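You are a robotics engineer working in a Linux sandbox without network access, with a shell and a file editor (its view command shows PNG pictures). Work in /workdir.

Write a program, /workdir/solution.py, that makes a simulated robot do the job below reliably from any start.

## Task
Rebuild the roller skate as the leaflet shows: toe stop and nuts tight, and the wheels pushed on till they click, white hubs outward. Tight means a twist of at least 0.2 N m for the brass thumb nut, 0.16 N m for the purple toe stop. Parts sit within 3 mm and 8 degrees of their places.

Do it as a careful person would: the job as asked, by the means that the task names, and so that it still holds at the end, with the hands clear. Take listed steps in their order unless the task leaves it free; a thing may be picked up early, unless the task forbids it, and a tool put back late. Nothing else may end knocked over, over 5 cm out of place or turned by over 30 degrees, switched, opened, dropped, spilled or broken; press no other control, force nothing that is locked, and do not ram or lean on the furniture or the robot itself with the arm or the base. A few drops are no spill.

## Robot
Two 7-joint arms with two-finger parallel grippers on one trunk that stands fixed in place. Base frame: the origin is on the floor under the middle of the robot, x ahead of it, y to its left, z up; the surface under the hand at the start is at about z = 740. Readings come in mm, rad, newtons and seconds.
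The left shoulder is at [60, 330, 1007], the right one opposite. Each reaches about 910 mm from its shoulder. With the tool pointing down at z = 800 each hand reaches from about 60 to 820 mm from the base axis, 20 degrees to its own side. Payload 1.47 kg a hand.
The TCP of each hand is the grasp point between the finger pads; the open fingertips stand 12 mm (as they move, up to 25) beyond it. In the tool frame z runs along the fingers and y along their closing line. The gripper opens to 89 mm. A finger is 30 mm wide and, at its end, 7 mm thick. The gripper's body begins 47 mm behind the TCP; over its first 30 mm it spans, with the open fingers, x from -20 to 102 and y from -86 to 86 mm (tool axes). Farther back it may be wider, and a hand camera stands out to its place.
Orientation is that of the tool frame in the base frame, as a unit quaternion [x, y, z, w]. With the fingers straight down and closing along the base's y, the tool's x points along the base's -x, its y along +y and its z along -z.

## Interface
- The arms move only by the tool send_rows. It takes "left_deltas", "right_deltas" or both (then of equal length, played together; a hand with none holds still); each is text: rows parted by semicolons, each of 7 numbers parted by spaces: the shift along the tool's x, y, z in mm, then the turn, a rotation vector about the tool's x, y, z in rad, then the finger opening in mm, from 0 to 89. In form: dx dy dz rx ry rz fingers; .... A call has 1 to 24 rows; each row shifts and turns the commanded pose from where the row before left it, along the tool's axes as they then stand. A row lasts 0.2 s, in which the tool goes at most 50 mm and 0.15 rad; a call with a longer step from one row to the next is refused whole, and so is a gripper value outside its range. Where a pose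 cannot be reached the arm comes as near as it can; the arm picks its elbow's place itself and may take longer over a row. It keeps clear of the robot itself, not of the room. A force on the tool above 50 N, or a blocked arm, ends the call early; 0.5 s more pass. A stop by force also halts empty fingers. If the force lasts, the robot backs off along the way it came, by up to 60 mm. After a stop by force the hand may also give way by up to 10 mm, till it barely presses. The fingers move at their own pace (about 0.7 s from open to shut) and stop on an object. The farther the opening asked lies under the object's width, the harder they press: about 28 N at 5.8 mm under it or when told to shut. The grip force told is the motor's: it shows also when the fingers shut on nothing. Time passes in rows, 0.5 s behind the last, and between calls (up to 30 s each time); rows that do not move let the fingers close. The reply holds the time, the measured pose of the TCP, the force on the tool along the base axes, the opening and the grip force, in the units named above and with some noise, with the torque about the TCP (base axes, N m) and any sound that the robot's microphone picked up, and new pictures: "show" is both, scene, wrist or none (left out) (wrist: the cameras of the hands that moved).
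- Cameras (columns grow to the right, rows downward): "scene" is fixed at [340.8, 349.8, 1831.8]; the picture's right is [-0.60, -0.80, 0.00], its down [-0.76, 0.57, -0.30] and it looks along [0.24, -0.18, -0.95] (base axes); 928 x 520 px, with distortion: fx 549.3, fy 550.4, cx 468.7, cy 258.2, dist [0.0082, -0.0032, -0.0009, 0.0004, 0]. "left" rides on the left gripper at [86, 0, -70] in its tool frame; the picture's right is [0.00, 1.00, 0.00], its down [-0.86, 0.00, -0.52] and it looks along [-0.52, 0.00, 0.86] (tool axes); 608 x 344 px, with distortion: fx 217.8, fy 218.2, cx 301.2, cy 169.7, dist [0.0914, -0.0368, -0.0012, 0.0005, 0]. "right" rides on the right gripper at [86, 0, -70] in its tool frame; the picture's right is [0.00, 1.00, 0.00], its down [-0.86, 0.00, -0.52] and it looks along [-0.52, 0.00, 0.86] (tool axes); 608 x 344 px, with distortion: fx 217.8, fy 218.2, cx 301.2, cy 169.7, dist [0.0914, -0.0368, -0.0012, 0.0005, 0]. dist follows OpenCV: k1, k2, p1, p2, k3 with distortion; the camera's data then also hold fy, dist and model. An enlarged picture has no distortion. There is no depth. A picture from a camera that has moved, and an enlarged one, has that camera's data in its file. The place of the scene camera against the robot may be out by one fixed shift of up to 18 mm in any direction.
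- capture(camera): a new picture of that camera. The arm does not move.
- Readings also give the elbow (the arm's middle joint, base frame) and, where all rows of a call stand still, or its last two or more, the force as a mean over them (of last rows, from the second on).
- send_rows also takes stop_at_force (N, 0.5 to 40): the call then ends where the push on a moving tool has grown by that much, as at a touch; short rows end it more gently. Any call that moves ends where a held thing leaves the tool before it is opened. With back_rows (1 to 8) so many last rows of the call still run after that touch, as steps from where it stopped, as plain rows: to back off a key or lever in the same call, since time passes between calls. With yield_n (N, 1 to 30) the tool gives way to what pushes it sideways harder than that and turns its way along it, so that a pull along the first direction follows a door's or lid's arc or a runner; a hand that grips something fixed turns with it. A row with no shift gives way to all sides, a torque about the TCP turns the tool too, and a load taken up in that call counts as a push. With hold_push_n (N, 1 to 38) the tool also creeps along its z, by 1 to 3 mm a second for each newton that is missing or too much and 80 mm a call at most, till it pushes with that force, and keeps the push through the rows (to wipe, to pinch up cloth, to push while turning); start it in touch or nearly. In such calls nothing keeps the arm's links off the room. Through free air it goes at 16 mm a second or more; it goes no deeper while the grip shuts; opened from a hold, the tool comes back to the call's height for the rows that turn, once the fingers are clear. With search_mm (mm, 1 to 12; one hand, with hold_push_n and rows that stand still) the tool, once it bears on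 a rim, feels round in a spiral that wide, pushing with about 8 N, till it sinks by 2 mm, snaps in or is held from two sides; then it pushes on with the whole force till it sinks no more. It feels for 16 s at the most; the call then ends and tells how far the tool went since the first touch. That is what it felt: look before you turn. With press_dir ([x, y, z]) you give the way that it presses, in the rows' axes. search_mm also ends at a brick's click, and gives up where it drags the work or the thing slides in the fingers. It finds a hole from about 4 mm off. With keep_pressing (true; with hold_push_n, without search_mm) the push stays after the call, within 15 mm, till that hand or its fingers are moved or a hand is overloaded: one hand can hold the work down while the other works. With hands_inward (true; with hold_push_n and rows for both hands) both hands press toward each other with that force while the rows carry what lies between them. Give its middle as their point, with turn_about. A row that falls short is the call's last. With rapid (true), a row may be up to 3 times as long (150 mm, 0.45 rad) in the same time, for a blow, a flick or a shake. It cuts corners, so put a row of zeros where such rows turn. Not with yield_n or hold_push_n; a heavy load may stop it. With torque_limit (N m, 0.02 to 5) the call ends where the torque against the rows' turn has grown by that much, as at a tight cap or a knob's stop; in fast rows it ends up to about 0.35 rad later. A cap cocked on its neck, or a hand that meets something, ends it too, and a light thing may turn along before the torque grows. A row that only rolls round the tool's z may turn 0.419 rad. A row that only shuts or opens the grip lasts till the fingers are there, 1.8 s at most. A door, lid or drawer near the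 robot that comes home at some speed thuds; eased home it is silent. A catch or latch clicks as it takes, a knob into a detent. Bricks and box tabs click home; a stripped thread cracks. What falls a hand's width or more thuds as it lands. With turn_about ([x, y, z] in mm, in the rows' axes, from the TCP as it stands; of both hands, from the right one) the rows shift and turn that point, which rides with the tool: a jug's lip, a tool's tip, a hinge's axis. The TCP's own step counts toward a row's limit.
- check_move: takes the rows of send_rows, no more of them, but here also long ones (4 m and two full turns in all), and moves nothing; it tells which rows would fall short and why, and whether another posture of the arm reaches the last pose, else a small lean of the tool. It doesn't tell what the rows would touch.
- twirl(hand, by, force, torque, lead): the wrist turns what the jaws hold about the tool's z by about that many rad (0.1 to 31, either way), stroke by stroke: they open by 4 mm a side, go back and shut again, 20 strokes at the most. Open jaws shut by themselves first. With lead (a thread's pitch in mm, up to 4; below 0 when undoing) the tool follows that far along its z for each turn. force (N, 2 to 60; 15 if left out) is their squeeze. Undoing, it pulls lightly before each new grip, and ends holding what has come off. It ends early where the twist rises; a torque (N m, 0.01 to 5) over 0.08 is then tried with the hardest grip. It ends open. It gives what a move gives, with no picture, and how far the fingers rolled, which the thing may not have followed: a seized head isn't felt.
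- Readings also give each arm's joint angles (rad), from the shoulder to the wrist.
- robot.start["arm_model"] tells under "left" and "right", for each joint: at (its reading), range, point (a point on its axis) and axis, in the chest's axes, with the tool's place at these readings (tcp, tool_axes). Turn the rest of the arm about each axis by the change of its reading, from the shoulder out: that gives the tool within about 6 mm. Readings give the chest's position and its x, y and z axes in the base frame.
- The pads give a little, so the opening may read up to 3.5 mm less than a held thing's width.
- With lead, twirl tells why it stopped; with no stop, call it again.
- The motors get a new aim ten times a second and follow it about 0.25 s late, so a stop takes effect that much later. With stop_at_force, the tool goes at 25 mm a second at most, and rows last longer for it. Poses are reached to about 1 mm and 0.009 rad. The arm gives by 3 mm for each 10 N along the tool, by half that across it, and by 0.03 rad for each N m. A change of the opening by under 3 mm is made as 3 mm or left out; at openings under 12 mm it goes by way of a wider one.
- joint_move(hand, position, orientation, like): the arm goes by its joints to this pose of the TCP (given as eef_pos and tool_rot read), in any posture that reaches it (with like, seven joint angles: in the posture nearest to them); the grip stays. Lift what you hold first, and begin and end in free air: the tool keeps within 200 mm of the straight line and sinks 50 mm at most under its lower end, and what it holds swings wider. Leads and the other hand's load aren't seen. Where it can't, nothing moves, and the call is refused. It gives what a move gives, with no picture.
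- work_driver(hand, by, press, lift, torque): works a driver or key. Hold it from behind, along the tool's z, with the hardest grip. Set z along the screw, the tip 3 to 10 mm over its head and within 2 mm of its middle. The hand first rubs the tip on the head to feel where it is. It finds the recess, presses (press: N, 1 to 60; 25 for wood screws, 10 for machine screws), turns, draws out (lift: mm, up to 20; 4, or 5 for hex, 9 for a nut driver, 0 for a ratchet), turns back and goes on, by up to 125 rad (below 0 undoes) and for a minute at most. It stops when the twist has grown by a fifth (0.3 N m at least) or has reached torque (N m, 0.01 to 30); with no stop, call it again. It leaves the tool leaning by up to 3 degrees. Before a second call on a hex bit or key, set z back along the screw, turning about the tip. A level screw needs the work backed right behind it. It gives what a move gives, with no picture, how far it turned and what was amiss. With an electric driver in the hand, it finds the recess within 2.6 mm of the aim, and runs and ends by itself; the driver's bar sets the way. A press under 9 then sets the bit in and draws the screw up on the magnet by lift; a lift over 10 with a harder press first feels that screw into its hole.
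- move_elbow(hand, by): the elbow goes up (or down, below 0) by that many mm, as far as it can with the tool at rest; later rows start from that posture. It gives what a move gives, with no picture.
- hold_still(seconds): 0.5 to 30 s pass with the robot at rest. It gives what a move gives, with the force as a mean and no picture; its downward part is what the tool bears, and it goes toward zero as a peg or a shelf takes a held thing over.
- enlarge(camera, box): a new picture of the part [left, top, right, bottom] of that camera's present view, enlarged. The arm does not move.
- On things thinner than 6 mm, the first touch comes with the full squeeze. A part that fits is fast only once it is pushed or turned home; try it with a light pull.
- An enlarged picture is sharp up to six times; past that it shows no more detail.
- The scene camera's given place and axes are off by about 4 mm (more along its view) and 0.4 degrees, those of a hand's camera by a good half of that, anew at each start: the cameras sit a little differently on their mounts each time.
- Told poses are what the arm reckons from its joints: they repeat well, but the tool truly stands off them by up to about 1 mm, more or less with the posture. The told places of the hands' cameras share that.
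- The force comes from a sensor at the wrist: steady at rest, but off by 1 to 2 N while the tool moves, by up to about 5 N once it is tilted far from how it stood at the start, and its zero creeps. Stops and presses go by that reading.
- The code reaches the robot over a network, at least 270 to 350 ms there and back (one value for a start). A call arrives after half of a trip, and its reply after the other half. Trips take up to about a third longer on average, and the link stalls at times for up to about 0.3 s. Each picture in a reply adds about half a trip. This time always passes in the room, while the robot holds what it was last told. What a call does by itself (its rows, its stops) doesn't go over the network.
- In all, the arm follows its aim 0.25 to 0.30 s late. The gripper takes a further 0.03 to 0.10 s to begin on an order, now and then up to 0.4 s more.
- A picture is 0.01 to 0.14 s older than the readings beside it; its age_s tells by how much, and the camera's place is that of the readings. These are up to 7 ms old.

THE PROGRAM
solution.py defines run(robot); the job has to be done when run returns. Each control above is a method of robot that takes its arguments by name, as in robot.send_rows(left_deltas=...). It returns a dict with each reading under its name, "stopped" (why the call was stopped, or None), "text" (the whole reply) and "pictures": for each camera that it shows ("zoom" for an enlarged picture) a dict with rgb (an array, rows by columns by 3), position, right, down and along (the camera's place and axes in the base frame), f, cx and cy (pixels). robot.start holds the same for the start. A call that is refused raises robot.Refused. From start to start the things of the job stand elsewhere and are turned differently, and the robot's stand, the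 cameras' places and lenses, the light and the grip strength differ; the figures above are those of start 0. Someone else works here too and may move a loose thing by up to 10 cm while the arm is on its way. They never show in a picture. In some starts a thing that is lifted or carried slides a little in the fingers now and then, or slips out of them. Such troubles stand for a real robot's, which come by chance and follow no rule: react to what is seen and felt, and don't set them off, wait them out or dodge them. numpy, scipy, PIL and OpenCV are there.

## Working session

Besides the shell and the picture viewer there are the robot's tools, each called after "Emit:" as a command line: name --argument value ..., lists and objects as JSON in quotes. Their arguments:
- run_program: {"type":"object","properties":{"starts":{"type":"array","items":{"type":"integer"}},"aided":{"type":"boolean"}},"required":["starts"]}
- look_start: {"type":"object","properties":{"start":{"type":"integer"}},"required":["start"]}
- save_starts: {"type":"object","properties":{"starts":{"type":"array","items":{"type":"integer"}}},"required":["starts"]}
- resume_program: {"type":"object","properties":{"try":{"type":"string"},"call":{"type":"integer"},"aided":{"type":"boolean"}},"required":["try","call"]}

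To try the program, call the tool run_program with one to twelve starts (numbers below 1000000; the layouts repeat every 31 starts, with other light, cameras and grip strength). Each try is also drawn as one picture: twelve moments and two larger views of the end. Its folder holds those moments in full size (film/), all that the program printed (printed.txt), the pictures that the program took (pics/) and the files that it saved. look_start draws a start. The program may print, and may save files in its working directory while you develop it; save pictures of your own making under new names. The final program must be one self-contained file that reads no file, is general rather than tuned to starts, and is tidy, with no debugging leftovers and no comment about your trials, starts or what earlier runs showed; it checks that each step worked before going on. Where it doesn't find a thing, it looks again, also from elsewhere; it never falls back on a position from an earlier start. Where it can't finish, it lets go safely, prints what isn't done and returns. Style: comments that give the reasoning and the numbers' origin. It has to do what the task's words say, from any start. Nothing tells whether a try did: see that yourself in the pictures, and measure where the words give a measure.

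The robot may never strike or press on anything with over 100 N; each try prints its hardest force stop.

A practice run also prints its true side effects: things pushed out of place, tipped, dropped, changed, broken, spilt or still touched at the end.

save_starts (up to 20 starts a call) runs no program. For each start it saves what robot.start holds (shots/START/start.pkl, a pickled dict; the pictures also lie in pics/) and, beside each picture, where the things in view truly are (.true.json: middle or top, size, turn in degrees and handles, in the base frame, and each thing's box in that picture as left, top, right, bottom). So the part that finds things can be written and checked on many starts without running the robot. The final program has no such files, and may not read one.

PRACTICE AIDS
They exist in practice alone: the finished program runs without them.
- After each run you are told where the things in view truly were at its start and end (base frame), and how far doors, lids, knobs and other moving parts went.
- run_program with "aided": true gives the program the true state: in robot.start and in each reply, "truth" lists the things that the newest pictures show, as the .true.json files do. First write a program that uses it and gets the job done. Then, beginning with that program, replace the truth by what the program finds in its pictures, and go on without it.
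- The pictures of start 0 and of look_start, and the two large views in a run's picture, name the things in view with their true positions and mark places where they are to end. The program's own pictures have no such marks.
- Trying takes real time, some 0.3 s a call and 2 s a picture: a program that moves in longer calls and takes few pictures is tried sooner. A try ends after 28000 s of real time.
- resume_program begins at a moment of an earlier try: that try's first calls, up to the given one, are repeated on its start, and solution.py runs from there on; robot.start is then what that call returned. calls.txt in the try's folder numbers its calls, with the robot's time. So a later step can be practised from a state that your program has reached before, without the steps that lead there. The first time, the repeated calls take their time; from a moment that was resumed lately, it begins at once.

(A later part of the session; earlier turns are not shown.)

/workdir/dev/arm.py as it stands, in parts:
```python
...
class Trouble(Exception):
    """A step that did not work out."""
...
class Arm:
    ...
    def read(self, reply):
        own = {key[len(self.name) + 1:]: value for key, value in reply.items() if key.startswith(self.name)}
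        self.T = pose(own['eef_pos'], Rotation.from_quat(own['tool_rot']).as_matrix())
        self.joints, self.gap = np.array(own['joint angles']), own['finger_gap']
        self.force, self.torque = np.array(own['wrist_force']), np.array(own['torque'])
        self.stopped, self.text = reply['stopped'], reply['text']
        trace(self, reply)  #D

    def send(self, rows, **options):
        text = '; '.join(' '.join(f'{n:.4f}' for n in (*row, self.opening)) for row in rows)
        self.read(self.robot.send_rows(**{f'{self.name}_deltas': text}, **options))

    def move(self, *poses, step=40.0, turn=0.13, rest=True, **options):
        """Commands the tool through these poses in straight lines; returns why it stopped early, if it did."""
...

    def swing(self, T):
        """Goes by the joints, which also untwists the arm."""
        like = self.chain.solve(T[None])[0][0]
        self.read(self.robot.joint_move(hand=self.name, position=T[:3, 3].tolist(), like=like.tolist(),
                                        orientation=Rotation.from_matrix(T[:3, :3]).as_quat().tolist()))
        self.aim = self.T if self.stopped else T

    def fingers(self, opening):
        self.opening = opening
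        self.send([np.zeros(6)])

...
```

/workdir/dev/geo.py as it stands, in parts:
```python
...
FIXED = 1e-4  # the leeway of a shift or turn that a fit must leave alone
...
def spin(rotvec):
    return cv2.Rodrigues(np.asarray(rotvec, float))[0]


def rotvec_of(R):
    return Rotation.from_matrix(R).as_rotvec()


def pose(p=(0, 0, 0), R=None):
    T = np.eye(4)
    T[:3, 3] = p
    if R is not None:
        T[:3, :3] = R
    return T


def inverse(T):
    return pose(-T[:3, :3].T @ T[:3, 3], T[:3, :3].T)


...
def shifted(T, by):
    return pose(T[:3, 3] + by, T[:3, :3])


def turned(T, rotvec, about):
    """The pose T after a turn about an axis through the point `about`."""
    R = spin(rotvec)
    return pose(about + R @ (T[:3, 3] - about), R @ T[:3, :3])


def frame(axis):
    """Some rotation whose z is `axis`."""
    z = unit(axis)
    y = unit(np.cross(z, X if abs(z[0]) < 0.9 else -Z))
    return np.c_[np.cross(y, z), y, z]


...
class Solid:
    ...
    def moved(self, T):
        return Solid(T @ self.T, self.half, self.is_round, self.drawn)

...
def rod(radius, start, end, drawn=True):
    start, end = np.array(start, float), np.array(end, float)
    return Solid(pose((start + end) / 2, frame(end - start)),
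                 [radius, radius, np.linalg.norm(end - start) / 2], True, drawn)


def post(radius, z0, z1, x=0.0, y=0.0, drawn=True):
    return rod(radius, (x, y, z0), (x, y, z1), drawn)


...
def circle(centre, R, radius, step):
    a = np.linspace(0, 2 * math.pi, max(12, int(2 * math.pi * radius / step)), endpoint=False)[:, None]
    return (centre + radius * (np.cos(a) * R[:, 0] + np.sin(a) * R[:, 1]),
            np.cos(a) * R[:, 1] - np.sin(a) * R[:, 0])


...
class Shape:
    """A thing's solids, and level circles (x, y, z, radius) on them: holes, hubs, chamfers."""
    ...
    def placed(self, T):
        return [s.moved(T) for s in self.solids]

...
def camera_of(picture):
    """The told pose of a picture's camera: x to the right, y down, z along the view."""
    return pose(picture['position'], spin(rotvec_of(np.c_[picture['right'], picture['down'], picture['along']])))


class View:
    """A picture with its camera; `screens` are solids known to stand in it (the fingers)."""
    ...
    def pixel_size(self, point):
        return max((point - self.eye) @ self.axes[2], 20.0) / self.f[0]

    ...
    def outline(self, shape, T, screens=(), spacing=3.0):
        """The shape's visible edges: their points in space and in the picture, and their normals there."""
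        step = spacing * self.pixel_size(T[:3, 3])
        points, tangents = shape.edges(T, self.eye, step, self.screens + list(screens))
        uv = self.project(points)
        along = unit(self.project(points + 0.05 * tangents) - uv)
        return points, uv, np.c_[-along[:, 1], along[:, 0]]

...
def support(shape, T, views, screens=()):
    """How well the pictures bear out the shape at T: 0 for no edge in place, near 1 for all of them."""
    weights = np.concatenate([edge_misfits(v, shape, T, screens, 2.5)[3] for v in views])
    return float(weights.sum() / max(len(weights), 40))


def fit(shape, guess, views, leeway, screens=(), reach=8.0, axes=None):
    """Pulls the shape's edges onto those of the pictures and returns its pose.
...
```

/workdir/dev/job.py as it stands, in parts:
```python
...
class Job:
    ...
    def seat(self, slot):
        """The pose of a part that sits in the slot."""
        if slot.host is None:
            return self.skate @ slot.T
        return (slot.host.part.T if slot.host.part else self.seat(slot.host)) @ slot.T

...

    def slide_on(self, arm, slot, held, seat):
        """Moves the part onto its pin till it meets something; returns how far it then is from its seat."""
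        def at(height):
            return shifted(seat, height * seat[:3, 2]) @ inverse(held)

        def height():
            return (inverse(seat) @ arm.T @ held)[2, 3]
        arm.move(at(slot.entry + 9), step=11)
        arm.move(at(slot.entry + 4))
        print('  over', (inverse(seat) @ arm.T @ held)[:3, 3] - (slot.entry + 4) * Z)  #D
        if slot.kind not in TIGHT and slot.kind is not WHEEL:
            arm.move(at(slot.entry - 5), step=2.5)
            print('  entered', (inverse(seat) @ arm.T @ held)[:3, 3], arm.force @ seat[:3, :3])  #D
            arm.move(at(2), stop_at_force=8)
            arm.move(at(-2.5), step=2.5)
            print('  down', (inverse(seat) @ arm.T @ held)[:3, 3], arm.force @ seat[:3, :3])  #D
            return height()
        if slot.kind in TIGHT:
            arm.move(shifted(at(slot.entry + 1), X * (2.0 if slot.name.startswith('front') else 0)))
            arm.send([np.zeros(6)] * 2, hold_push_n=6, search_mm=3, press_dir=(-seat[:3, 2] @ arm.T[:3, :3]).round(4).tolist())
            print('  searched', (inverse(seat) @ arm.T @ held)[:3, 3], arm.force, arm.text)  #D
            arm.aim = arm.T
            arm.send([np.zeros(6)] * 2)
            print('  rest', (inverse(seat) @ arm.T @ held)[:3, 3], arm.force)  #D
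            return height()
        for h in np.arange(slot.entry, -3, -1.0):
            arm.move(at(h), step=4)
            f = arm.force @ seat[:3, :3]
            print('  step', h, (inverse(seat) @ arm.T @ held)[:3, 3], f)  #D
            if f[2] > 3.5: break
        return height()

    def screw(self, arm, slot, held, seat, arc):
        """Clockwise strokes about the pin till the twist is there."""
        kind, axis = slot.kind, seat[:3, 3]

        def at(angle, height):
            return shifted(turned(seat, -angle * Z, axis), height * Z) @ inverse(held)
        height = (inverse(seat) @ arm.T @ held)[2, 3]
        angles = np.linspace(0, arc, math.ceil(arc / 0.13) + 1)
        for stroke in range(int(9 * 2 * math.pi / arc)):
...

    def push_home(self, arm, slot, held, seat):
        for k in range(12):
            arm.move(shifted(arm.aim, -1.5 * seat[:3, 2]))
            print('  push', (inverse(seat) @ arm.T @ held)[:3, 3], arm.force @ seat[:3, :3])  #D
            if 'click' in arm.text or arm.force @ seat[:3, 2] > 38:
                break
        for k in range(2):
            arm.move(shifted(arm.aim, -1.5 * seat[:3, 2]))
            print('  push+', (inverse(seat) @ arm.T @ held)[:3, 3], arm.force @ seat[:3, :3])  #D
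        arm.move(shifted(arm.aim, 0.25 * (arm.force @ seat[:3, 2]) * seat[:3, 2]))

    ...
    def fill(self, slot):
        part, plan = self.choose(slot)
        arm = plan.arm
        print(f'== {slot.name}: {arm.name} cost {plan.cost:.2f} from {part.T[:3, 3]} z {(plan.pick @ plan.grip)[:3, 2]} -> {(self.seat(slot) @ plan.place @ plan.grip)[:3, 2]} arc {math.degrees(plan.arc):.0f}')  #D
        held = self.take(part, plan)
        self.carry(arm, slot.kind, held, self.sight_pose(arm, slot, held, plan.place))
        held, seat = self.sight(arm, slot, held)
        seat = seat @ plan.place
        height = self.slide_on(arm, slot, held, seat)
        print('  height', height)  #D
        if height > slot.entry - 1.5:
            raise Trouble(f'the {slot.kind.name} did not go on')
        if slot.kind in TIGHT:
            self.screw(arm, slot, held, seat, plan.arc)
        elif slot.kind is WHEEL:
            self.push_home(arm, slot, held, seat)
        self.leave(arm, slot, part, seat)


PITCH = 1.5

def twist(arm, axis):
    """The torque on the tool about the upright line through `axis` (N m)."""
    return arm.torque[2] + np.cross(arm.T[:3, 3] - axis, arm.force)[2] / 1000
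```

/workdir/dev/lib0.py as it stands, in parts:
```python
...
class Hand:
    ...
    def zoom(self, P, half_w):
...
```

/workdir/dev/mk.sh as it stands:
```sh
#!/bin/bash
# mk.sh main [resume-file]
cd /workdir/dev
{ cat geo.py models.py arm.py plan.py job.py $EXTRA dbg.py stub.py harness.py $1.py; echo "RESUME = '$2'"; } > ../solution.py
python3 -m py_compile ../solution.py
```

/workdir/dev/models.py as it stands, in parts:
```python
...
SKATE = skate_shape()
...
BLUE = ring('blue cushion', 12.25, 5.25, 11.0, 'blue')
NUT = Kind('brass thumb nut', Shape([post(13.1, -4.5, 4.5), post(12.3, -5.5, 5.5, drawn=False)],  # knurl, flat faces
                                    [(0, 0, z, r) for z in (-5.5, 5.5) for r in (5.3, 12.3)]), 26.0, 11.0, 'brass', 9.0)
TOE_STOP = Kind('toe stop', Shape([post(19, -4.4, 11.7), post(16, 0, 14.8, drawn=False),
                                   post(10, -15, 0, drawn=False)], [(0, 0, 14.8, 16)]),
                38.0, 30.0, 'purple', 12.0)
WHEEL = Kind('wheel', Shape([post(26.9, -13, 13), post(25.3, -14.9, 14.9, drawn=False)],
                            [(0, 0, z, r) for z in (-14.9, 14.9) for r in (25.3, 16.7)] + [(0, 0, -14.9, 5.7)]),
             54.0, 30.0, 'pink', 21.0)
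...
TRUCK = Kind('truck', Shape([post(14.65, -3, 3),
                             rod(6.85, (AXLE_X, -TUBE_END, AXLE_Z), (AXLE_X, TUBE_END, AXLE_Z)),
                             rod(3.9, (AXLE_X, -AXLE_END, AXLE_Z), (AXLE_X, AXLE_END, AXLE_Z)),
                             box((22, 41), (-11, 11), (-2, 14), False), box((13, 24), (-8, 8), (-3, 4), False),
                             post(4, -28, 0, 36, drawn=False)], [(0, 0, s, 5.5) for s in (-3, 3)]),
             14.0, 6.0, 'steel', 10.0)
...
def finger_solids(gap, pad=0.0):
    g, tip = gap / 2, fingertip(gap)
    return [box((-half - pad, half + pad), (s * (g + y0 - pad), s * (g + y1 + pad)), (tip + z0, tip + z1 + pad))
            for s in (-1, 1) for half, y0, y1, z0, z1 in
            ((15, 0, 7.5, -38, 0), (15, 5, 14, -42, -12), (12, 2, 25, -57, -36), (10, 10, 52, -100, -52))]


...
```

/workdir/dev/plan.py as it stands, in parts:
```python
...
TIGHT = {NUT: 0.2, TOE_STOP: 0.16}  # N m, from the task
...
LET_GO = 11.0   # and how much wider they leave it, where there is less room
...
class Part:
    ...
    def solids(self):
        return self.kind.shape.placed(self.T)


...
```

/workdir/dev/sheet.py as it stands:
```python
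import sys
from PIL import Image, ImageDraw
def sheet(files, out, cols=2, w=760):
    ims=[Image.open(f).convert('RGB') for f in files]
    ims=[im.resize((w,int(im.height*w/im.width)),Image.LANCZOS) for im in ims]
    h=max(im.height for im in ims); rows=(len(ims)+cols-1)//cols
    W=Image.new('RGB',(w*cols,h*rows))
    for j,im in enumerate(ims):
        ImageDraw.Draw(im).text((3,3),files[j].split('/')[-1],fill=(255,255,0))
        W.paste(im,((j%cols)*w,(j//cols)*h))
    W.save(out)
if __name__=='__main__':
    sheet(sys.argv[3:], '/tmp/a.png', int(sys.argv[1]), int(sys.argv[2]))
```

```bash
cd /workdir; cat runs/017_start0/printed.txt | cut -c1-230
```

```text
650.0 l restore p[756.4 111.6 979.2] F[ 2.9 -0.2  0.3] M[ 0.07 -0.16  0.09] g26.0 q-0.0 0.5 0.4 1.7 -0.0 0.3 -0.3
651.2 r restore p[ 471.7 -412.4 1109.7] F[-0.1 -0.7 -0.1] M[0.08 0.02 0.01] g37.6 q-0.2 -0.6 -0.0 2.3 0.0 0.9 -0.0
652.6 l fingers p[755.4 112.4 979.1] F[-0.4  0.1  0.3] M[0. 0. 0.] g37.2 q-0.0 0.5 0.4 1.7 -0.0 0.3 -0.3
655.5 l move p[755.2 108.5 978.8] F[-0.3  0.4  0.2] M[-0.04 -0.02 -0.06] g37.2 q0.8 0.6 -0.5 1.5 -0.4 0.6 1.1
657.2 l fingers p[755.2 107.5 978.8] F[-0.2 -0.3  0. ] M[-0.14 -0.15 -0.13] g26.8 q0.8 0.6 -0.5 1.5 -0.4 0.6 1.1
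659.4 l move p[755.1 108.9 978.8] F[-0.5 -0.7  0.2] M[-0.02 -0.04 -0.11] g26.0 q0.7 0.5 -0.4 1.6 -0.4 0.4 0.8 stopped in row 6 (left hand): the torque grew by the amount asked; the commanded pose is now the measured one
  LADDER 0.05 0.25 gap 26.8 26.0 stopped True turned 13.9 twist -0.129 -0.107 [-0.5 -0.7  0.2]
660.7 l fingers p[755.1 109.  978.7] F[-0.4 -0.1  0.2] M[ 0.01 -0.03 -0.01] g36.8 q0.7 0.5 -0.4 1.6 -0.4 0.4 0.8
663.5 l move p[756.2 108.2 979.8] F[-0.3  0.3  0.6] M[-0.04  0.03 -0.04] g36.8 q0.8 0.6 -0.5 1.5 -0.4 0.6 1.1
664.8 l fingers p[755.9 107.7 979.4] F[-0.1 -0.3  0.5] M[0.02 0.07 0.03] g26.8 q0.8 0.6 -0.5 1.5 -0.4 0.6 1.1
667.0 l move p[756.1 109.1 979. ] F[-0.6  0.5  0.4] M[-0.01 -0.01 -0.1 ] g26.0 q0.7 0.5 -0.4 1.6 -0.4 0.4 0.8 stopped in row 7 (left hand): the torque grew by the amount asked; the commanded pose is now the measured one
  LADDER 0.05 0.3 gap 26.8 26.0 stopped True turned 15.1 twist 0.031 -0.102 [-0.6  0.5  0.4]
668.4 l fingers p[756.  109.3 978.8] F[-0.3  0.2  0.3] M[-0.03  0.   -0.04] g36.8 q0.7 0.5 -0.4 1.6 -0.4 0.4 0.8
671.2 l move p[755.7 108.  979.9] F[-0.1  0.   0.2] M[-0.01  0.02 -0.02] g36.8 q0.8 0.6 -0.5 1.4 -0.4 0.6 1.1
672.5 l fingers p[755.6 108.  980. ] F[-0.6  0.4  0.3] M[-0.07 -0.05 -0.02] g26.8 q0.8 0.6 -0.5 1.4 -0.4 0.6 1.1
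675.3 l move p[756.5 109.6 979.9] F[0.  0.6 0.5] M[ 0.04 -0.04 -0.06] g26.4 q0.6 0.5 -0.4 1.6 -0.4 0.4 0.7 stopped in row 8 (left hand): the torque grew by the amount asked; the commanded pose is now the measured one
  LADDER 0.05 0.35 gap 26.8 26.4 stopped True turned 18.1 twist -0.023 -0.062 [0.  0.6 0.5]
676.6 l fingers p[756.4 109.6 979.8] F[-0.7  0.2  0.4] M[-0.03 -0.03 -0.04] g37.2 q0.6 0.5 -0.4 1.6 -0.4 0.4 0.7
679.6 l move p[755.5 107.1 979.1] F[-0.6  0.   0.3] M[-0.01 -0.03 -0.04] g37.2 q0.8 0.6 -0.5 1.5 -0.4 0.6 1.1
680.9 l fingers p[755.7 107.8 979.4] F[ 1.  -0.1  0. ] M[-0.01 -0.01  0.02] g26.8 q0.8 0.6 -0.5 1.5 -0.4 0.6 1.1
686.3 l move p[756.2 111.7 979.3] F[-0.1  0.9  0.6] M[-0.1   0.05  0.27] g26.0 q-0.0 0.5 0.4 1.7 -0.0 0.3 -0.3
  LADDER 0.05 0.4 gap 26.8 26.0 stopped False turned 51.1 twist 0.022 0.266 [-0.1  0.9  0.6]
687.6 l fingers p[756.3 111.3 979. ] F[-0.3  0.1  0.1] M[-0.01 -0.02 -0.01] g36.8 q-0.0 0.5 0.4 1.7 -0.0 0.3 -0.3
690.4 l move p[755.9 107.7 980.1] F[-0.4  0.5 -0.1] M[-0.04 -0.05 -0.06] g36.8 q0.8 0.6 -0.5 1.5 -0.4 0.6 1.1
692.0 l fingers p[755.7 107.6 979.3] F[-1.2  0.4  0.6] M[0.   0.06 0.03] g26.8 q0.8 0.6 -0.5 1.5 -0.4 0.6 1.1
694.6 l move p[756.9 110.6 979.2] F[ 3.9 -0.6  0.1] M[-0.22 -0.1   0.05] g26.8 q0.1 0.5 0.2 1.7 -0.1 0.2 -0.1
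  LADDER 0.13 0.3 gap 26.8 26.8 stopped False turned 44.5 twist 0.026 0.048 [ 3.9 -0.6  0.1]
696.0 l fingers p[756.3 111.2 979.2] F[-0.2  0.3 -0.1] M[-0.04 -0.02 -0.03] g36.4 q0.1 0.5 0.2 1.7 -0.1 0.2 -0.1
698.5 l move p[756.2 107.4 979.7] F[-0.2  0.   0.1] M[ 0.   -0.02 -0.02] g36.4 q0.8 0.6 -0.5 1.4 -0.4 0.6 1.1
700.0 l fingers p[755.8 107.6 978.9] F[-1.5  1.7  0.1] M[-0.02  0.   -0.02] g26.8 q0.8 0.6 -0.5 1.5 -0.4 0.6 1.1
702.5 l move p[757.3 110.6 979.1] F[ 4.1  0.6 -0.1] M[-0.09 -0.14  0.18] g26.8 q0.1 0.5 0.2 1.7 -0.1 0.2 -0.1
  LADDER 0.13 0.35 gap 26.8 26.8 stopped False turned 44.5 twist -0.031 0.174 [ 4.1  0.6 -0.1]
704.3 l fingers p[757.2 110.4 979.3] F[-0.6  0.2 -0.1] M[-0.02 -0.07 -0.01] g36.4 q0.1 0.5 0.2 1.7 -0.1 0.2 -0.1
707.0 l move p[756.2 107.3 979.7] F[-0.1  0.3  0. ] M[-0.04  0.   -0.05] g36.4 q0.8 0.6 -0.6 1.4 -0.4 0.6 1.1
708.6 l fingers p[755.9 107.7 979.3] F[-1.1  1.1  0.1] M[0.01 0.   0.  ] g26.8 q0.8 0.6 -0.6 1.4 -0.4 0.6 1.1
711.2 l move p[757.2 110.8 979. ] F[ 4.7 -0.4 -0.2] M[-0.06 -0.19  0.24] g26.8 q0.1 0.5 0.2 1.7 -0.1 0.2 -0.1
  LADDER 0.13 0.4 gap 26.8 26.8 stopped False turned 44.4 twist -0.007 0.235 [ 4.7 -0.4 -0.2]
713.0 l fingers p[757.1 110.7 979.1] F[-0.4  0.  -0.2] M[ 0.   -0.04  0.  ] g36.8 q0.1 0.5 0.2 1.7 -0.1 0.2 -0.1
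715.7 l move p[755.9 107.  979.4] F[-0.3  0.   0. ] M[ 0.   -0.02 -0.03] g36.8 q0.8 0.6 -0.6 1.5 -0.3 0.6 1.1
717.1 l fingers p[755.5 107.8 978.9] F[-1.3  1.   0.1] M[ 0.01 -0.03 -0.09] g26.8 q0.8 0.6 -0.6 1.5 -0.3 0.6 1.1
720.0 l move p[757.  110.7 979. ] F[ 3.7 -0.7 -0.2] M[-0.13 -0.11  0.2 ] g26.8 q0.1 0.5 0.2 1.7 -0.0 0.2 -0.1
  LADDER 0.13 0.45 gap 26.8 26.8 stopped False turned 44.2 twist -0.097 0.198 [ 3.7 -0.7 -0.2]
721.4 l fingers p[755.7 110.5 979. ] F[-0.6 -0.3  0. ] M[ 0.03 -0.05  0.02] g36.8 q0.1 0.5 0.2 1.7 -0.0 0.2 -0.1
```

```bash
cd /workdir/dev; python3 - <<'E'
s=open('models.py').read()
s=s.replace("Shape([post(13.1, -4.5, 4.5), post(12.3","Shape([post(13.3, -4.5, 4.5), post(12.3").replace("for r in (5.3, 12.3)]), 26.0","for r in (5.3, 12.35)]), 26.0")
open('models.py','w').write(s)
s=open('arm.py').read()
s=s.replace('''    def swing(self, T):''','''    def feel(self, direction, force):
        """Pushes along `direction` till the tool sinks no more, feeling round where it meets a rim."""
        self.send([np.zeros(6)] * 2, hold_push_n=force, search_mm=3, press_dir=(direction @ self.T[:3, :3]).tolist())
        self.aim = self.T

    def swing(self, T):''')
open('arm.py','w').write(s)
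s=open('job.py').read()
a=s.index("    def slide_on(");b=s.index("    def push_home(")
s=s[:a]+'''    def slide_on(self, arm, slot, held, seat):
        """Moves the part onto its pin till it meets something; returns how far it then is from its seat."""
        def at(height):
            return shifted(seat, height * seat[:3, 2]) @ inverse(held)
        arm.move(at(slot.entry + 9), at(slot.entry + 3), step=8)
        print('  over', (inverse(seat) @ arm.T @ held)[:3, 3] - (slot.entry + 3) * Z)  #D
        arm.feel(-seat[:3, 2], 6)
        print('  felt', (inverse(seat) @ arm.T @ held)[:3, 3])  #D
        return (inverse(seat) @ arm.T @ held)[2, 3]

    def screw(self, arm, slot, grip, seat, arc):
        """Clockwise strokes about the pin: quick ones till the part is snug, then a slow one to the twist."""
        kind, axis = slot.kind, seat[:3, 3]
        pitch, height = THREAD[kind]
        aim, snug = TIGHT[kind] + 0.11, False

        def stroke(first, last, turn, press, **options):
            angles = np.linspace(first, last, math.ceil(abs(last - first) / turn) + 1)[1:]
            heights = np.maximum(height - pitch * (angles - first) / (2 * math.pi) * (last > first), 1.2) - press
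            return arm.move(*[shifted(turned(seat, -a * Z, axis), h * Z) @ grip for a, h in zip(angles, heights)],
                            turn=turn + 0.01, **options)
        free = 0.0
        for k in range(math.ceil((height / pitch + 3) * 2 * math.pi / arc) + 4):
            if snug:
                limit = max(aim - (twist(arm, axis) - free), 0.1)
                stopped = stroke(0, min(arc, 1.2), 0.05, 0.5, torque_limit=limit)
            else:
                stopped = stroke(0, arc, 0.13, 1.0, torque_limit=0.14)
            angle = -rotvec_of((inverse(seat) @ arm.T @ inverse(grip))[:3, :3] @ spin(arc / 2 * Z))[2] + arc / 2
            print('  stroke', k, 'snug' if snug else '', round(limit, 2) if snug else '', round(height, 2), bool(stopped), round(math.degrees(angle)), (inverse(seat) @ arm.T @ inverse(grip))[:3, 3], 'F', arm.force, 'twist', round(twist(arm, axis), 3), arm.gap)  #D
            if snug and stopped:
                return
            aim = max(aim - 0.03 * snug, TIGHT[kind] + 0.04)
            snug, height = bool(stopped), height - pitch * angle / (2 * math.pi)
            arm.fingers(kind.width + LET_GO)
            stroke(angle, 0, 0.28, 0, rapid=True)
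            free = twist(arm, axis)
            arm.fingers(0)
        raise Trouble(f'the {kind.name} does not get tight')

'''+s[b:]
s=s.replace("PITCH = 1.5","THREAD = {NUT: (1.5, 8.7), TOE_STOP: (1.8, 7.3)}")
s=s.replace("self.screw(arm, slot, held, seat, plan.arc)","self.screw(arm, slot, plan.grip, seat, plan.arc)")
s=s.replace("if height > slot.entry - 1.5:","if height > slot.entry + 1.5:")
open('job.py','w').write(s)
E
./mk.sh e8 /workdir/runs/016_start0/ck375.pkl
```

```text
(no output)
```

Emit:
resume_program --try "016_start0" --call 375 --aided true

```text
start 0: the program ran to its end; ended at 977 s after 124 calls; force stops 0; side effects: none; picture: runs/018_start0/film.png
truly, at the start (base frame, mm): steel washer middle [690.0, 341.0, 760.0], turned -88.0 degrees; orange cushion middle [688.0, 396.0, 756.0], turned -88.0 degrees; blue cushion middle [686.0, 451.0, 755.0], turned -88.0 degrees; steel washer middle [684.0, 506.0, 760.0], turned -88.0 degrees; skate truck middle [580.0, 515.0, 773.0], turned 2.0 degrees; steel washer middle [753.0, -40.0, 760.0], turned -90.0 degrees; orange cushion middle [753.0, -95.0, 756.0], turned -90.0 degrees; blue cushion middle [753.0, -150.0, 755.0], turned -90.0 degrees; steel washer middle [754.0, -205.0, 760.0], turned -90.0 degrees; skate truck middle [650.0, -219.0, 773.0], turned 0.0 degrees; pink wheel middle [585.0, 334.0, 780.0], turned -65.0 degrees; pink wheel middle [583.0, 402.0, 780.0], turned -65.0 degrees; brass thumb nut middle [682.0, 564.0, 755.0], turned -88.0 degrees; pink wheel middle [648.0, -38.0, 780.0], turned -112.0 degrees; pink wheel middle [648.0, -106.0, 780.0], turned -112.0 degrees; brass thumb nut middle [754.0, -263.0, 755.0], turned -90.0 degrees
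truly, at the end (base frame, mm): steel washer middle [760.0, 110.0, 946.0], turned -141.0 degrees; blue cushion middle [760.0, 109.0, 938.0], turned -90.0 degrees; steel washer middle [761.0, 109.0, 912.0], turned -121.0 degrees; skate truck middle [663.0, 110.0, 926.0], turned -178.0 degrees; orange cushion middle [676.0, 110.0, 921.0], turned -90.0 degrees; blue cushion middle [676.0, 110.0, 938.0], turned -90.0 degrees; steel washer middle [677.0, 111.0, 912.0], turned -61.0 degrees; skate truck middle [773.0, 109.0, 926.0], turned 0.0 degrees; pink wheel middle [784.0, 161.0, 942.0], turned -180.0 degrees; pink wheel middle [583.0, 402.0, 780.0], turned -177.0 degrees; brass thumb nut middle [760.0, 110.0, 954.0], turned -62.0 degrees; pink wheel middle [648.0, -38.0, 780.0], turned -113.0 degrees; pink wheel middle [648.0, -106.0, 780.0], turned -52.0 degrees; brass thumb nut middle [676.0, 110.0, 954.0], turned -16.0 degrees; purple toe stop middle [528.0, -20.0, 756.0], turned -128.0 degrees; skate parts board middle [631.0, 454.0, 762.0], turned -88.0 degrees
M[-0.12  0.02 -0.15] g52.8 q0.1 0.6 0.1 1.5 0.1 0.5 -1.5
  push [-0.28  0.25  0.94] [-0.17 -0.47  7.1 ]
954.9 l move<push_home<fill p[781.5 161.6 945.6] F[-0.4  9.2 -0.9] M[-0.15  0.02 -0.2 ] g52.8 q0.1 0.6 0.1 1.5 0.1 0.5 -1.5
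  push [-0.43  0.51  1.16] [-0.54 -0.81  9.2 ]
956.0 l move<push_home<fill p[781.5 161.6 945.5] F[ 0.   9.9 -0.3] M[-0.16  0.06 -0.21] g52.8 q0.1 0.6 0.1 1.5 0.1 0.5 -1.5
  push [-0.51  0.47  1.15] [-0.22 -0.17  9.9 ]
957.3 l move<push_home<fill p[781.5 161.5 945.5] F[-0.6 10.9 -0.8] M[-0.13  0.05 -0.22] g52.8 q0.1 0.6 0.1 1.5 0.1 0.5 -1.5
  push [-0.51  0.46  1.06] [-0.35 -0.94 10.9 ]
958.5 l move<push_home<fill p[781.6 161.3 945.5] F[-2.  12.6 -0.4] M[-0.15  0.07 -0.23] g52.8 q0.1 0.6 0.1 1.5 0.1 0.5 -1.5
  push [-0.56  0.53  0.86] [ 0.71 -1.95 12.59]
959.6 l move<push_home<fill p[781.6 161.2 945.5] F[-3.6 13.8 -0.2] M[-0.14  0.03 -0.23] g52.8 q0.2 0.6 0.1 1.5 0.1 0.5 -1.5
  push [-0.56  0.53  0.77] [ 1.68 -3.25 13.79]
960.8 l move<push_home<fill p[781.7 160.6 945.5] F[-3.5 15.5 -0.2] M[-0.09  0.05 -0.19] g52.8 q0.2 0.6 0.1 1.5 0.1 0.5 -1.5
  push [-0.61  0.63  0.19] [ 1.64 -3.16 15.49]
961.9 l move<push_home<fill p[781.7 160.5 945.5] F[-4.9 17.1  0.2] M[-0.08  0.05 -0.19] g52.8 q0.2 0.6 0.1 1.5 0.1 0.5 -1.5
  push [-0.61  0.61  0.11] [ 2.69 -4.18 17.08]
963.0 l move<push_home<fill p[781.7 160.5 945.5] F[-3.5 17.6 -0.3] M[-0.08  0.05 -0.17] g52.8 q0.2 0.6 0.1 1.5 0.1 0.5 -1.5
  push [-0.61  0.62  0.11] [ 1.56 -3.21 17.59]
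964.1 l move<push_home<fill p[781.8 160.4 945.5] F[-4.8 19.   0.2] M[-0.05  0.05 -0.15] g52.8 q0.2 0.6 0.1 1.5 0.1 0.5 -1.5
  push+ [-0.66  0.7   0.03] [ 2.65 -4.1  18.98]
965.3 l move<push_home<fill p[781.4 160.  945.4] F[-7.1 20.3  0.7] M[-0.06  0.06 -0.35] g52.8 q0.2 0.6 0.1 1.5 0.1 0.5 -1.5 heard: snap
  push+ [-0.55  0.31 -0.4 ] [ 4.23 -5.84 20.27]
966.5 l move<push_home<fill p[781.5 160.  945.3] F[-3.3 15.6 -0.3] M[-0.02  0.06 -0.32] g52.8 q0.2 0.6 0.1 1.5 0.1 0.5 -1.5
968.3 l fingers<leave<fill p[781.4 159.6 945.5] F[0.  1.1 0.1] M[-0.13  0.01 -0.1 ] g64.8 q0.1 0.6 0.1 1.5 0.1 0.5 -1.5
970.0 l move<leave<fill p[780.1 178.8 946.3] F[-0.1  0.6  0.1] M[-0.06  0.   -0.06] g64.8 q0.1 0.6 0.1 1.5 0.1 0.5 -1.6
  seated 0.53 [ 0.07 -0.14 -1.37] [-0.16  0.28 -0.  ]
CHECKPOINT 497
973.5 l move<rise<use p[ 754.5  185.2 1044.1] F[0.5 0.8 0.2] M[-0.07  0.08 -0.08] g64.8 q0.1 0.4 0.1 1.5 0.1 0.7 -1.5
977.2 l swing<park<use p[ 436.3  517.3 1110.4] F[0.  0.6 0.3] M[-0.07  0.02 -0.04] g64.8 q-0.5 -0.6 0.0 2.3 0.0 0.9 -0.0
```

```bash
cd /workdir; grep -v '^[0-9.]* [lr] [a-z<_]* p\[[^s]*$' runs/018_start0/printed.txt | cut -c1-300; python3 dev/sheet.py 3 620 runs/018_start0/f0*.jpg
```

```text
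CHECKPOINT 377
== front brass thumb nut: right cost 4.55 from [ 754.  -263.   755.5] z [ 0.75  0.14 -0.64] -> [-0.13  0.75 -0.64] arc 120
  pick brass thumb nut 0.49 [ 753.51 -262.72  756.02] off [-0.49  0.28  0.52] [0. 0. 0.]
  held 0.58 [ 0.46 -0.03  0.28] [-0.01 -0.02  0.  ] slid 0.61 [ 0.57 -0.01  1.06] [-0.02 -1.44  0.  ]
  host 0.59 [-1.55  0.73  0.24] pin 0.55 [-0.08 -0.15  0.  ]
  over [0.66 0.08 0.04]
718.4 r feel<slide_on<fill p[677.2 100.7 988.8] F[ 1.4  0.3 -0.6] M[ 0.21  0.07 -0.01] g25.6 q0.0 1.1 0.9 0.9 0.1 1.1 -1.4 the right tool went since the first touch: [0.0, -0.1, -0.2] stopped in row 2 (right hand): it sank and bears again, or is held from two sides; the commanded pose is now the mea
  felt [-0.29 -0.65  9.96]
  height 9.955240019898621
  stroke 0   8.7 False 120 [-0.68 -0.73  8.98] F [ 0.5 -0.2  3.2] twist 0.03 25.6
  stroke 1   8.2 False 120 [-1.01 -0.89  7.89] F [ 0.6 -0.2  2.8] twist 0.06 26.4
  stroke 2   7.7 False 120 [-0.98 -0.62  7.41] F [1.8 0.1 2.5] twist 0.025 26.8
  stroke 3   7.2 False 120 [-1.17 -0.93  7.19] F [1.5 0.  3.4] twist 0.017 25.6
  stroke 4   6.7 False 120 [-0.88 -0.27  6.16] F [ 1.5 -0.6  2.6] twist 0.001 26.4
  stroke 5   6.2 False 120 [-1.13 -0.75  6.16] F [ 1.5 -0.3  2.8] twist 0.009 26.8
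  stroke 6   5.69 False 120 [-0.91 -0.61  5.48] F [ 2.  -0.4  2.6] twist 0.008 25.6
  stroke 7   5.19 False 120 [-0.23  0.37  4.78] F [-0.1  1.   2.8] twist 0.022 26.0
  stroke 8   4.69 False 120 [-0.76 -0.59  4.59] F [0.9 0.  3.5] twist 0.058 26.8
  stroke 9   4.19 False 120 [-0.96 -0.66  3.66] F [ 1.7 -0.4  3. ] twist 0.029 26.4
  stroke 10   3.69 False 121 [-1.17 -0.76  3.85] F [ 0.7 -0.2  3.3] twist -0.0 25.6
  stroke 11   3.19 False 121 [-1.27 -0.84  2.63] F [3.7 0.  1.7] twist 0.032 26.8
  stroke 12   2.69 False 120 [-1.16 -0.91  1.96] F [6.4 1.6 1.5] twist 0.025 26.8
  stroke 13   2.19 False 120 [-0.96 -0.48  2.04] F [ 0.3 -0.7  4. ] twist 0.014 25.6
  stroke 14   1.68 False 120 [-0.32  0.38  1.07] F [-0.7  0.3  2.7] twist -0.021 25.6
  stroke 15   1.18 False 120 [-0.72 -0.36  0.6 ] F [ 0.7 -0.5  2.4] twist 0.002 26.4
  stroke 16   0.68 False 121 [-1.25 -0.71  0.85] F [ 1.5 -0.3  2.9] twist 0.029 26.8
  stroke 17   0.18 False 121 [-0.82 -0.12  0.68] F [ 0.8 -1.2  2.5] twist 0.007 25.6
904.8 r move<stroke<screw p[671.6 102.5 980.3] F[ 2.  -3.6 -0.5] M[ 0.18  0.16 -0.19] g26.0 q0.1 0.6 0.6 1.6 0.4 0.3 -0.9 stopped in row 7 (right hand): the torque grew by the amount asked; the commanded pose is now the measured one
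  stroke 18   -0.32 True 39 [-0.44 -0.52  0.82] F [ 2.  -3.6 -0.5] twist -0.162 26.0
911.8 r move<stroke<screw p[674.8 103.9 980.5] F[ 1.3 -0.2 -0.2] M[ 0.22  0.11 -0.01] g26.4 q-0.0 0.9 0.8 1.3 0.3 0.7 -1.3 stopped in row 6 (right hand): the torque grew by the amount asked; the commanded pose is now the measured one
  stroke 19 snug 0.28 -0.49 True 14 [ 2.24 -0.87  1.11] F [ 1.3 -0.2 -0.2] twist -0.002 26.4
  seated 0.56 [ 0.42 -0.32  0.27] [-0.21 -0.07 -0.  ]
CHECKPOINT 468
== rear left wheel: left cost 3.07 from [585.06 334.36 780.  ] z [ 0.18 -0.22 -0.96] -> [ 0.49 -0.23 -0.84] arc 0
  pick wheel 0.55 [585.28 333.26 777.91] off [ 0.22 -1.09 -2.09] [-0.   -0.   -0.08]
  held 0.48 [-0.04 -0.12  0.41] [ 0.02  0.3  -0.  ] slid 0.61 [-2.06 -0.02  1.4 ] [-0.05 -0.5  -0.  ]
  host 0.87 [ 0.71 -0.77 -0.36] pin 0.54 [0.01 1.13 0.01]
  over [-0.03  0.39 -0.01]
949.1 l feel<slide_on<fill p[780.7 161.6 945.3] F[-0.1  2.   0. ] M[-0.12  0.04 -0.1 ] g52.8 q0.1 0.6 0.1 1.5 0.1 0.5 -1.5 the left tool went since the first touch: [-0.7, 0.0, 0.0] stopped in row 2 (left hand): it sank and bears again, or is held from two sides; the commanded pose is now the measur
  felt [-0.29 -0.33  1.11]
  height 1.108067233625981
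  push [-0.09  0.13  1.02] [-0.49 -0.53  3.6 ]
  push [ 0.01 -0.04  1.02] [-0.83  0.08  4.9 ]
  push [-0.13 -0.01  0.94] [-0.18 -0.25  6.1 ]
  push [-0.28  0.25  0.94] [-0.17 -0.47  7.1 ]
  push [-0.43  0.51  1.16] [-0.54 -0.81  9.2 ]
  push [-0.51  0.47  1.15] [-0.22 -0.17  9.9 ]
  push [-0.51  0.46  1.06] [-0.35 -0.94 10.9 ]
  push [-0.56  0.53  0.86] [ 0.71 -1.95 12.59]
  push [-0.56  0.53  0.77] [ 1.68 -3.25 13.79]
  push [-0.61  0.63  0.19] [ 1.64 -3.16 15.49]
  push [-0.61  0.61  0.11] [ 2.69 -4.18 17.08]
  push [-0.61  0.62  0.11] [ 1.56 -3.21 17.59]
  push+ [-0.66  0.7   0.03] [ 2.65 -4.1  18.98]
965.3 l move<push_home<fill p[781.4 160.  945.4] F[-7.1 20.3  0.7] M[-0.06  0.06 -0.35] g52.8 q0.2 0.6 0.1 1.5 0.1 0.5 -1.5 heard: snap
  push+ [-0.55  0.31 -0.4 ] [ 4.23 -5.84 20.27]
  seated 0.53 [ 0.07 -0.14 -1.37] [-0.16  0.28 -0.  ]
CHECKPOINT 497
```

View /tmp/a.png

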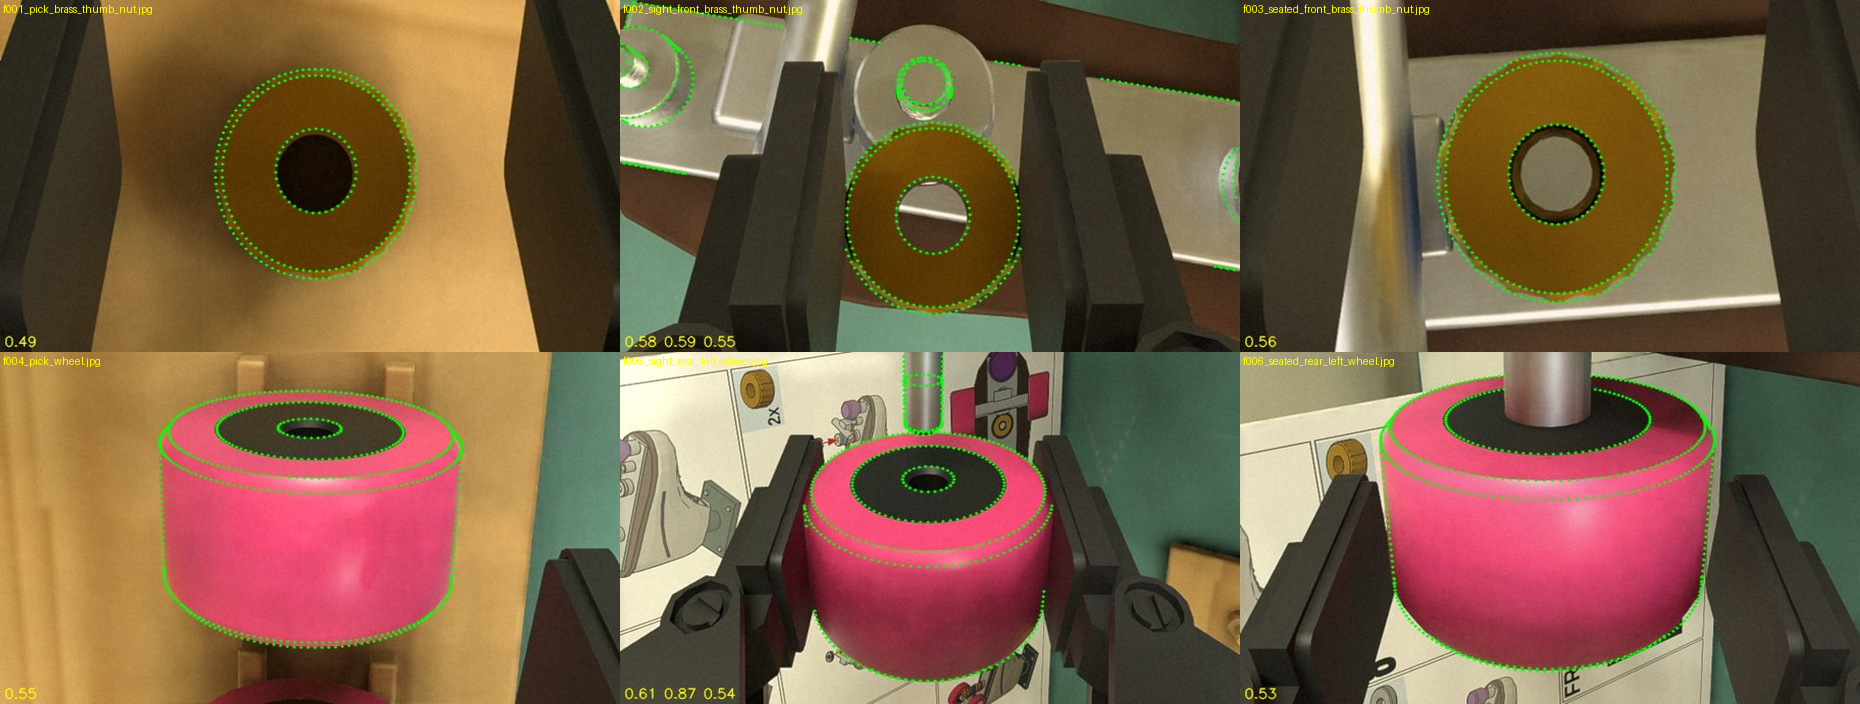

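```bash
cd /workdir; ls runs/013_start0/pics/*zoom.png runs/018_start0/pics/*zoom.png | tr '\n' ' '; cat > dev/cal.py <<'E'
import json,glob,sys,pickle
exec(''.join(open(f'/workdir/dev/{n}.py').read() for n in 'geo models dbg'.split()))
ck=pickle.load(open('/workdir/runs/014_start0/ck259.pkl','rb'))
st=pickle.load(open('/workdir/shots/0/start.pkl','rb'))
def load(run,k,side,gap):
    fs=sorted(glob.glob(f'/workdir/runs/{run}_start0/pics/*zoom.png'),key=lambda f:int(f.split('/')[-1].split('_')[0]))
    f=fs[k]; j=json.load(open(f[:-3]+'json')); j['rgb']=cv2.imread(f)[...,::-1].copy()
    T0=pose(st[side+'_eef_pos'],Rotation.from_quat(st[side+'_tool_rot']).as_matrix()); told=inverse(T0)@camera_of(st['pictures'][side])
    T=camera_of(j)@inverse(told)
    return View(j,T@ck['arms'][side=='right'][1],[s.moved(T) for s in finger_solids(gap,0.8)])
def tune(make,p,cases,lee):
    def score(p):
        sh=make(p); return np.mean([support(sh,fit(sh,T,[v],lee,sc,reach=4),[v],sc) for v,T,sc in cases])
    best=score(p); print(best)
    for step in (0.3,0.15,0.08):
        for rep in range(2):
            for k in p:
                for s in (1,-1):
                    while True:
                        q=dict(p); q[k]+=s*step; b=score(q)
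                        if b>best+2e-4: best,p=b,q
                        else: break
    print(best,{k:round(v,2) for k,v in p.items()})
    sh=make(p)
    for v,T,sc in cases:
        F=fit(sh,T,[v],(3,3,3,FIXED,FIXED,0.05),sc); print(F[:3,3]-T[:3,3],support(sh,F,[v],sc))
    return p
if __name__=='__main__':
    sk=SKATE.placed(pose((718.3,109.7,902.6)))
    cases=[(load('013',-6,'left',35),pose((636.2,-219.7,778.6)),()),(load('013',-3,'left',34),pose((566.6,514.2,778.6),spin(0.035*Z)),()),
           (load('013',-4,'left',25),pose((760,109.3,930.6)),sk),(load('013',-1,'left',25),pose((676,109,930.6),spin(math.pi*Z)),sk)]
    def truck(p): return Shape([post(p['R'],-3,3),rod(p['tr'],(p['x'],-p['te'],p['z']),(p['x'],p['te'],p['z'])),rod(p['ar'],(p['x'],-p['ae'],p['z']),(p['x'],p['ae'],p['z']))]+TRUCK.shape.solids[3:],[(0,0,s,p['h']) for s in (-3,3)])
    tune(truck,dict(R=14.65,tr=6.85,x=24,te=36,z=12,ar=3.9,ae=64,h=5.5),cases,(2,2,FIXED,FIXED,FIXED,0.05))
    cases=[(load('018',-3,'left',74),pose((585.3,333.3,780.6),spin(0.035*Z)@frame(Y)),()),(load('018',-1,'left',65),pose((783.8,160.6,942.6),frame(Y)),TRUCK.shape.placed(pose((760,109.3,930.6))))]
    def wheel(p): return Shape([post(p['R'],-p['s'],p['s']),post(p['f'],-p['w'],p['w'],drawn=False)],[(0,0,z,r) for z in (-p['w'],p['w']) for r in (p['f'],p['hub'])]+[(0,0,-p['w'],p['h'])])
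    tune(wheel,dict(R=26.9,s=13,f=25.3,w=14.9,hub=16.7,h=5.7),cases,(2,2,FIXED,FIXED,FIXED,0.05))
E
python3 dev/cal.py
```

```text
runs/013_start0/pics/161_zoom.png runs/013_start0/pics/170_zoom.png runs/013_start0/pics/174_zoom.png runs/013_start0/pics/196_zoom.png runs/013_start0/pics/201_zoom.png runs/013_start0/pics/207_zoom.png runs/013_start0/pics/228_zoom.png runs/018_start0/pics/435_zoom.png runs/018_start0/pics/442_zoom.png runs/018_start0/pics/446_zoom.png runs/018_start0/pics/533_zoom.png runs/018_start0/pics/538_zoom.png runs/018_start0/pics/542_zoom.png runs/018_start0/pics/563_zoom.png 0.59427496437696
0.6910303863778886 {'R': 14.5, 'tr': 6.85, 'x': 23.92, 'te': 35.55, 'z': 10.95, 'ar': 3.83, 'ae': 63.4, 'h': 5.5}
[-0.3  -0.17  0.43] 0.7597601703686058
[ 0.23  0.38 -0.88] 0.7097387424676549
[-1.24 -0.46  0.52] 0.6637249187104906
[-0.98 -1.4   0.54] 0.6426630295523675
0.289558612313025
0.5352221994630764 {'R': 26.52, 's': 13.9, 'f': 24.55, 'w': 16.4, 'hub': 16.62, 'h': 5.18}
[-0.41  0.31  0.87] 0.5178393285120033
[-1.17 -0.28 -0.15] 0.587524184717604
```

```bash
cd /workdir; cat > /tmp/w.py <<'E'
__name__='x'
exec(open('/workdir/dev/cal.py').read())
v=load('018',-3,'left',74); v2=load('018',-1,'left',65)
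ims=[cv2.resize(u.rgb[:,130:480,::-1],None,fx=2.6,fy=2.6,interpolation=cv2.INTER_CUBIC) for u in (v,v2)]
for im,u,T in zip(ims,(v,v2),(pose((585.0,333.6,780.6),spin(0.035*Z)@frame(Y)),pose((782.8,160.3,942.6),frame(Y)))):
    T=fit(WHEEL.shape,T,[u],(2,2,FIXED,FIXED,FIXED,0.05),reach=8); print(T[:3,3],u.pixel_size(T[:3,3]),u.eye)
    _,uv,_=u.outline(WHEEL.shape,T,spacing=8)
    for p in uv: cv2.circle(im,(int((p[0]-130+.5)*2.6),int((p[1]+.5)*2.6)),2,(0,255,0),-1)
cv2.imwrite('/tmp/a.png',np.hstack(ims))
E
python3 /tmp/w.py
```

```text
[585.06 332.41 780.6 ] 0.185682335731909 [570.24 267.77 933.58]
[782.66 159.05 942.6 ] 0.1726081116579159 [ 734.49  111.31 1022.01]
```

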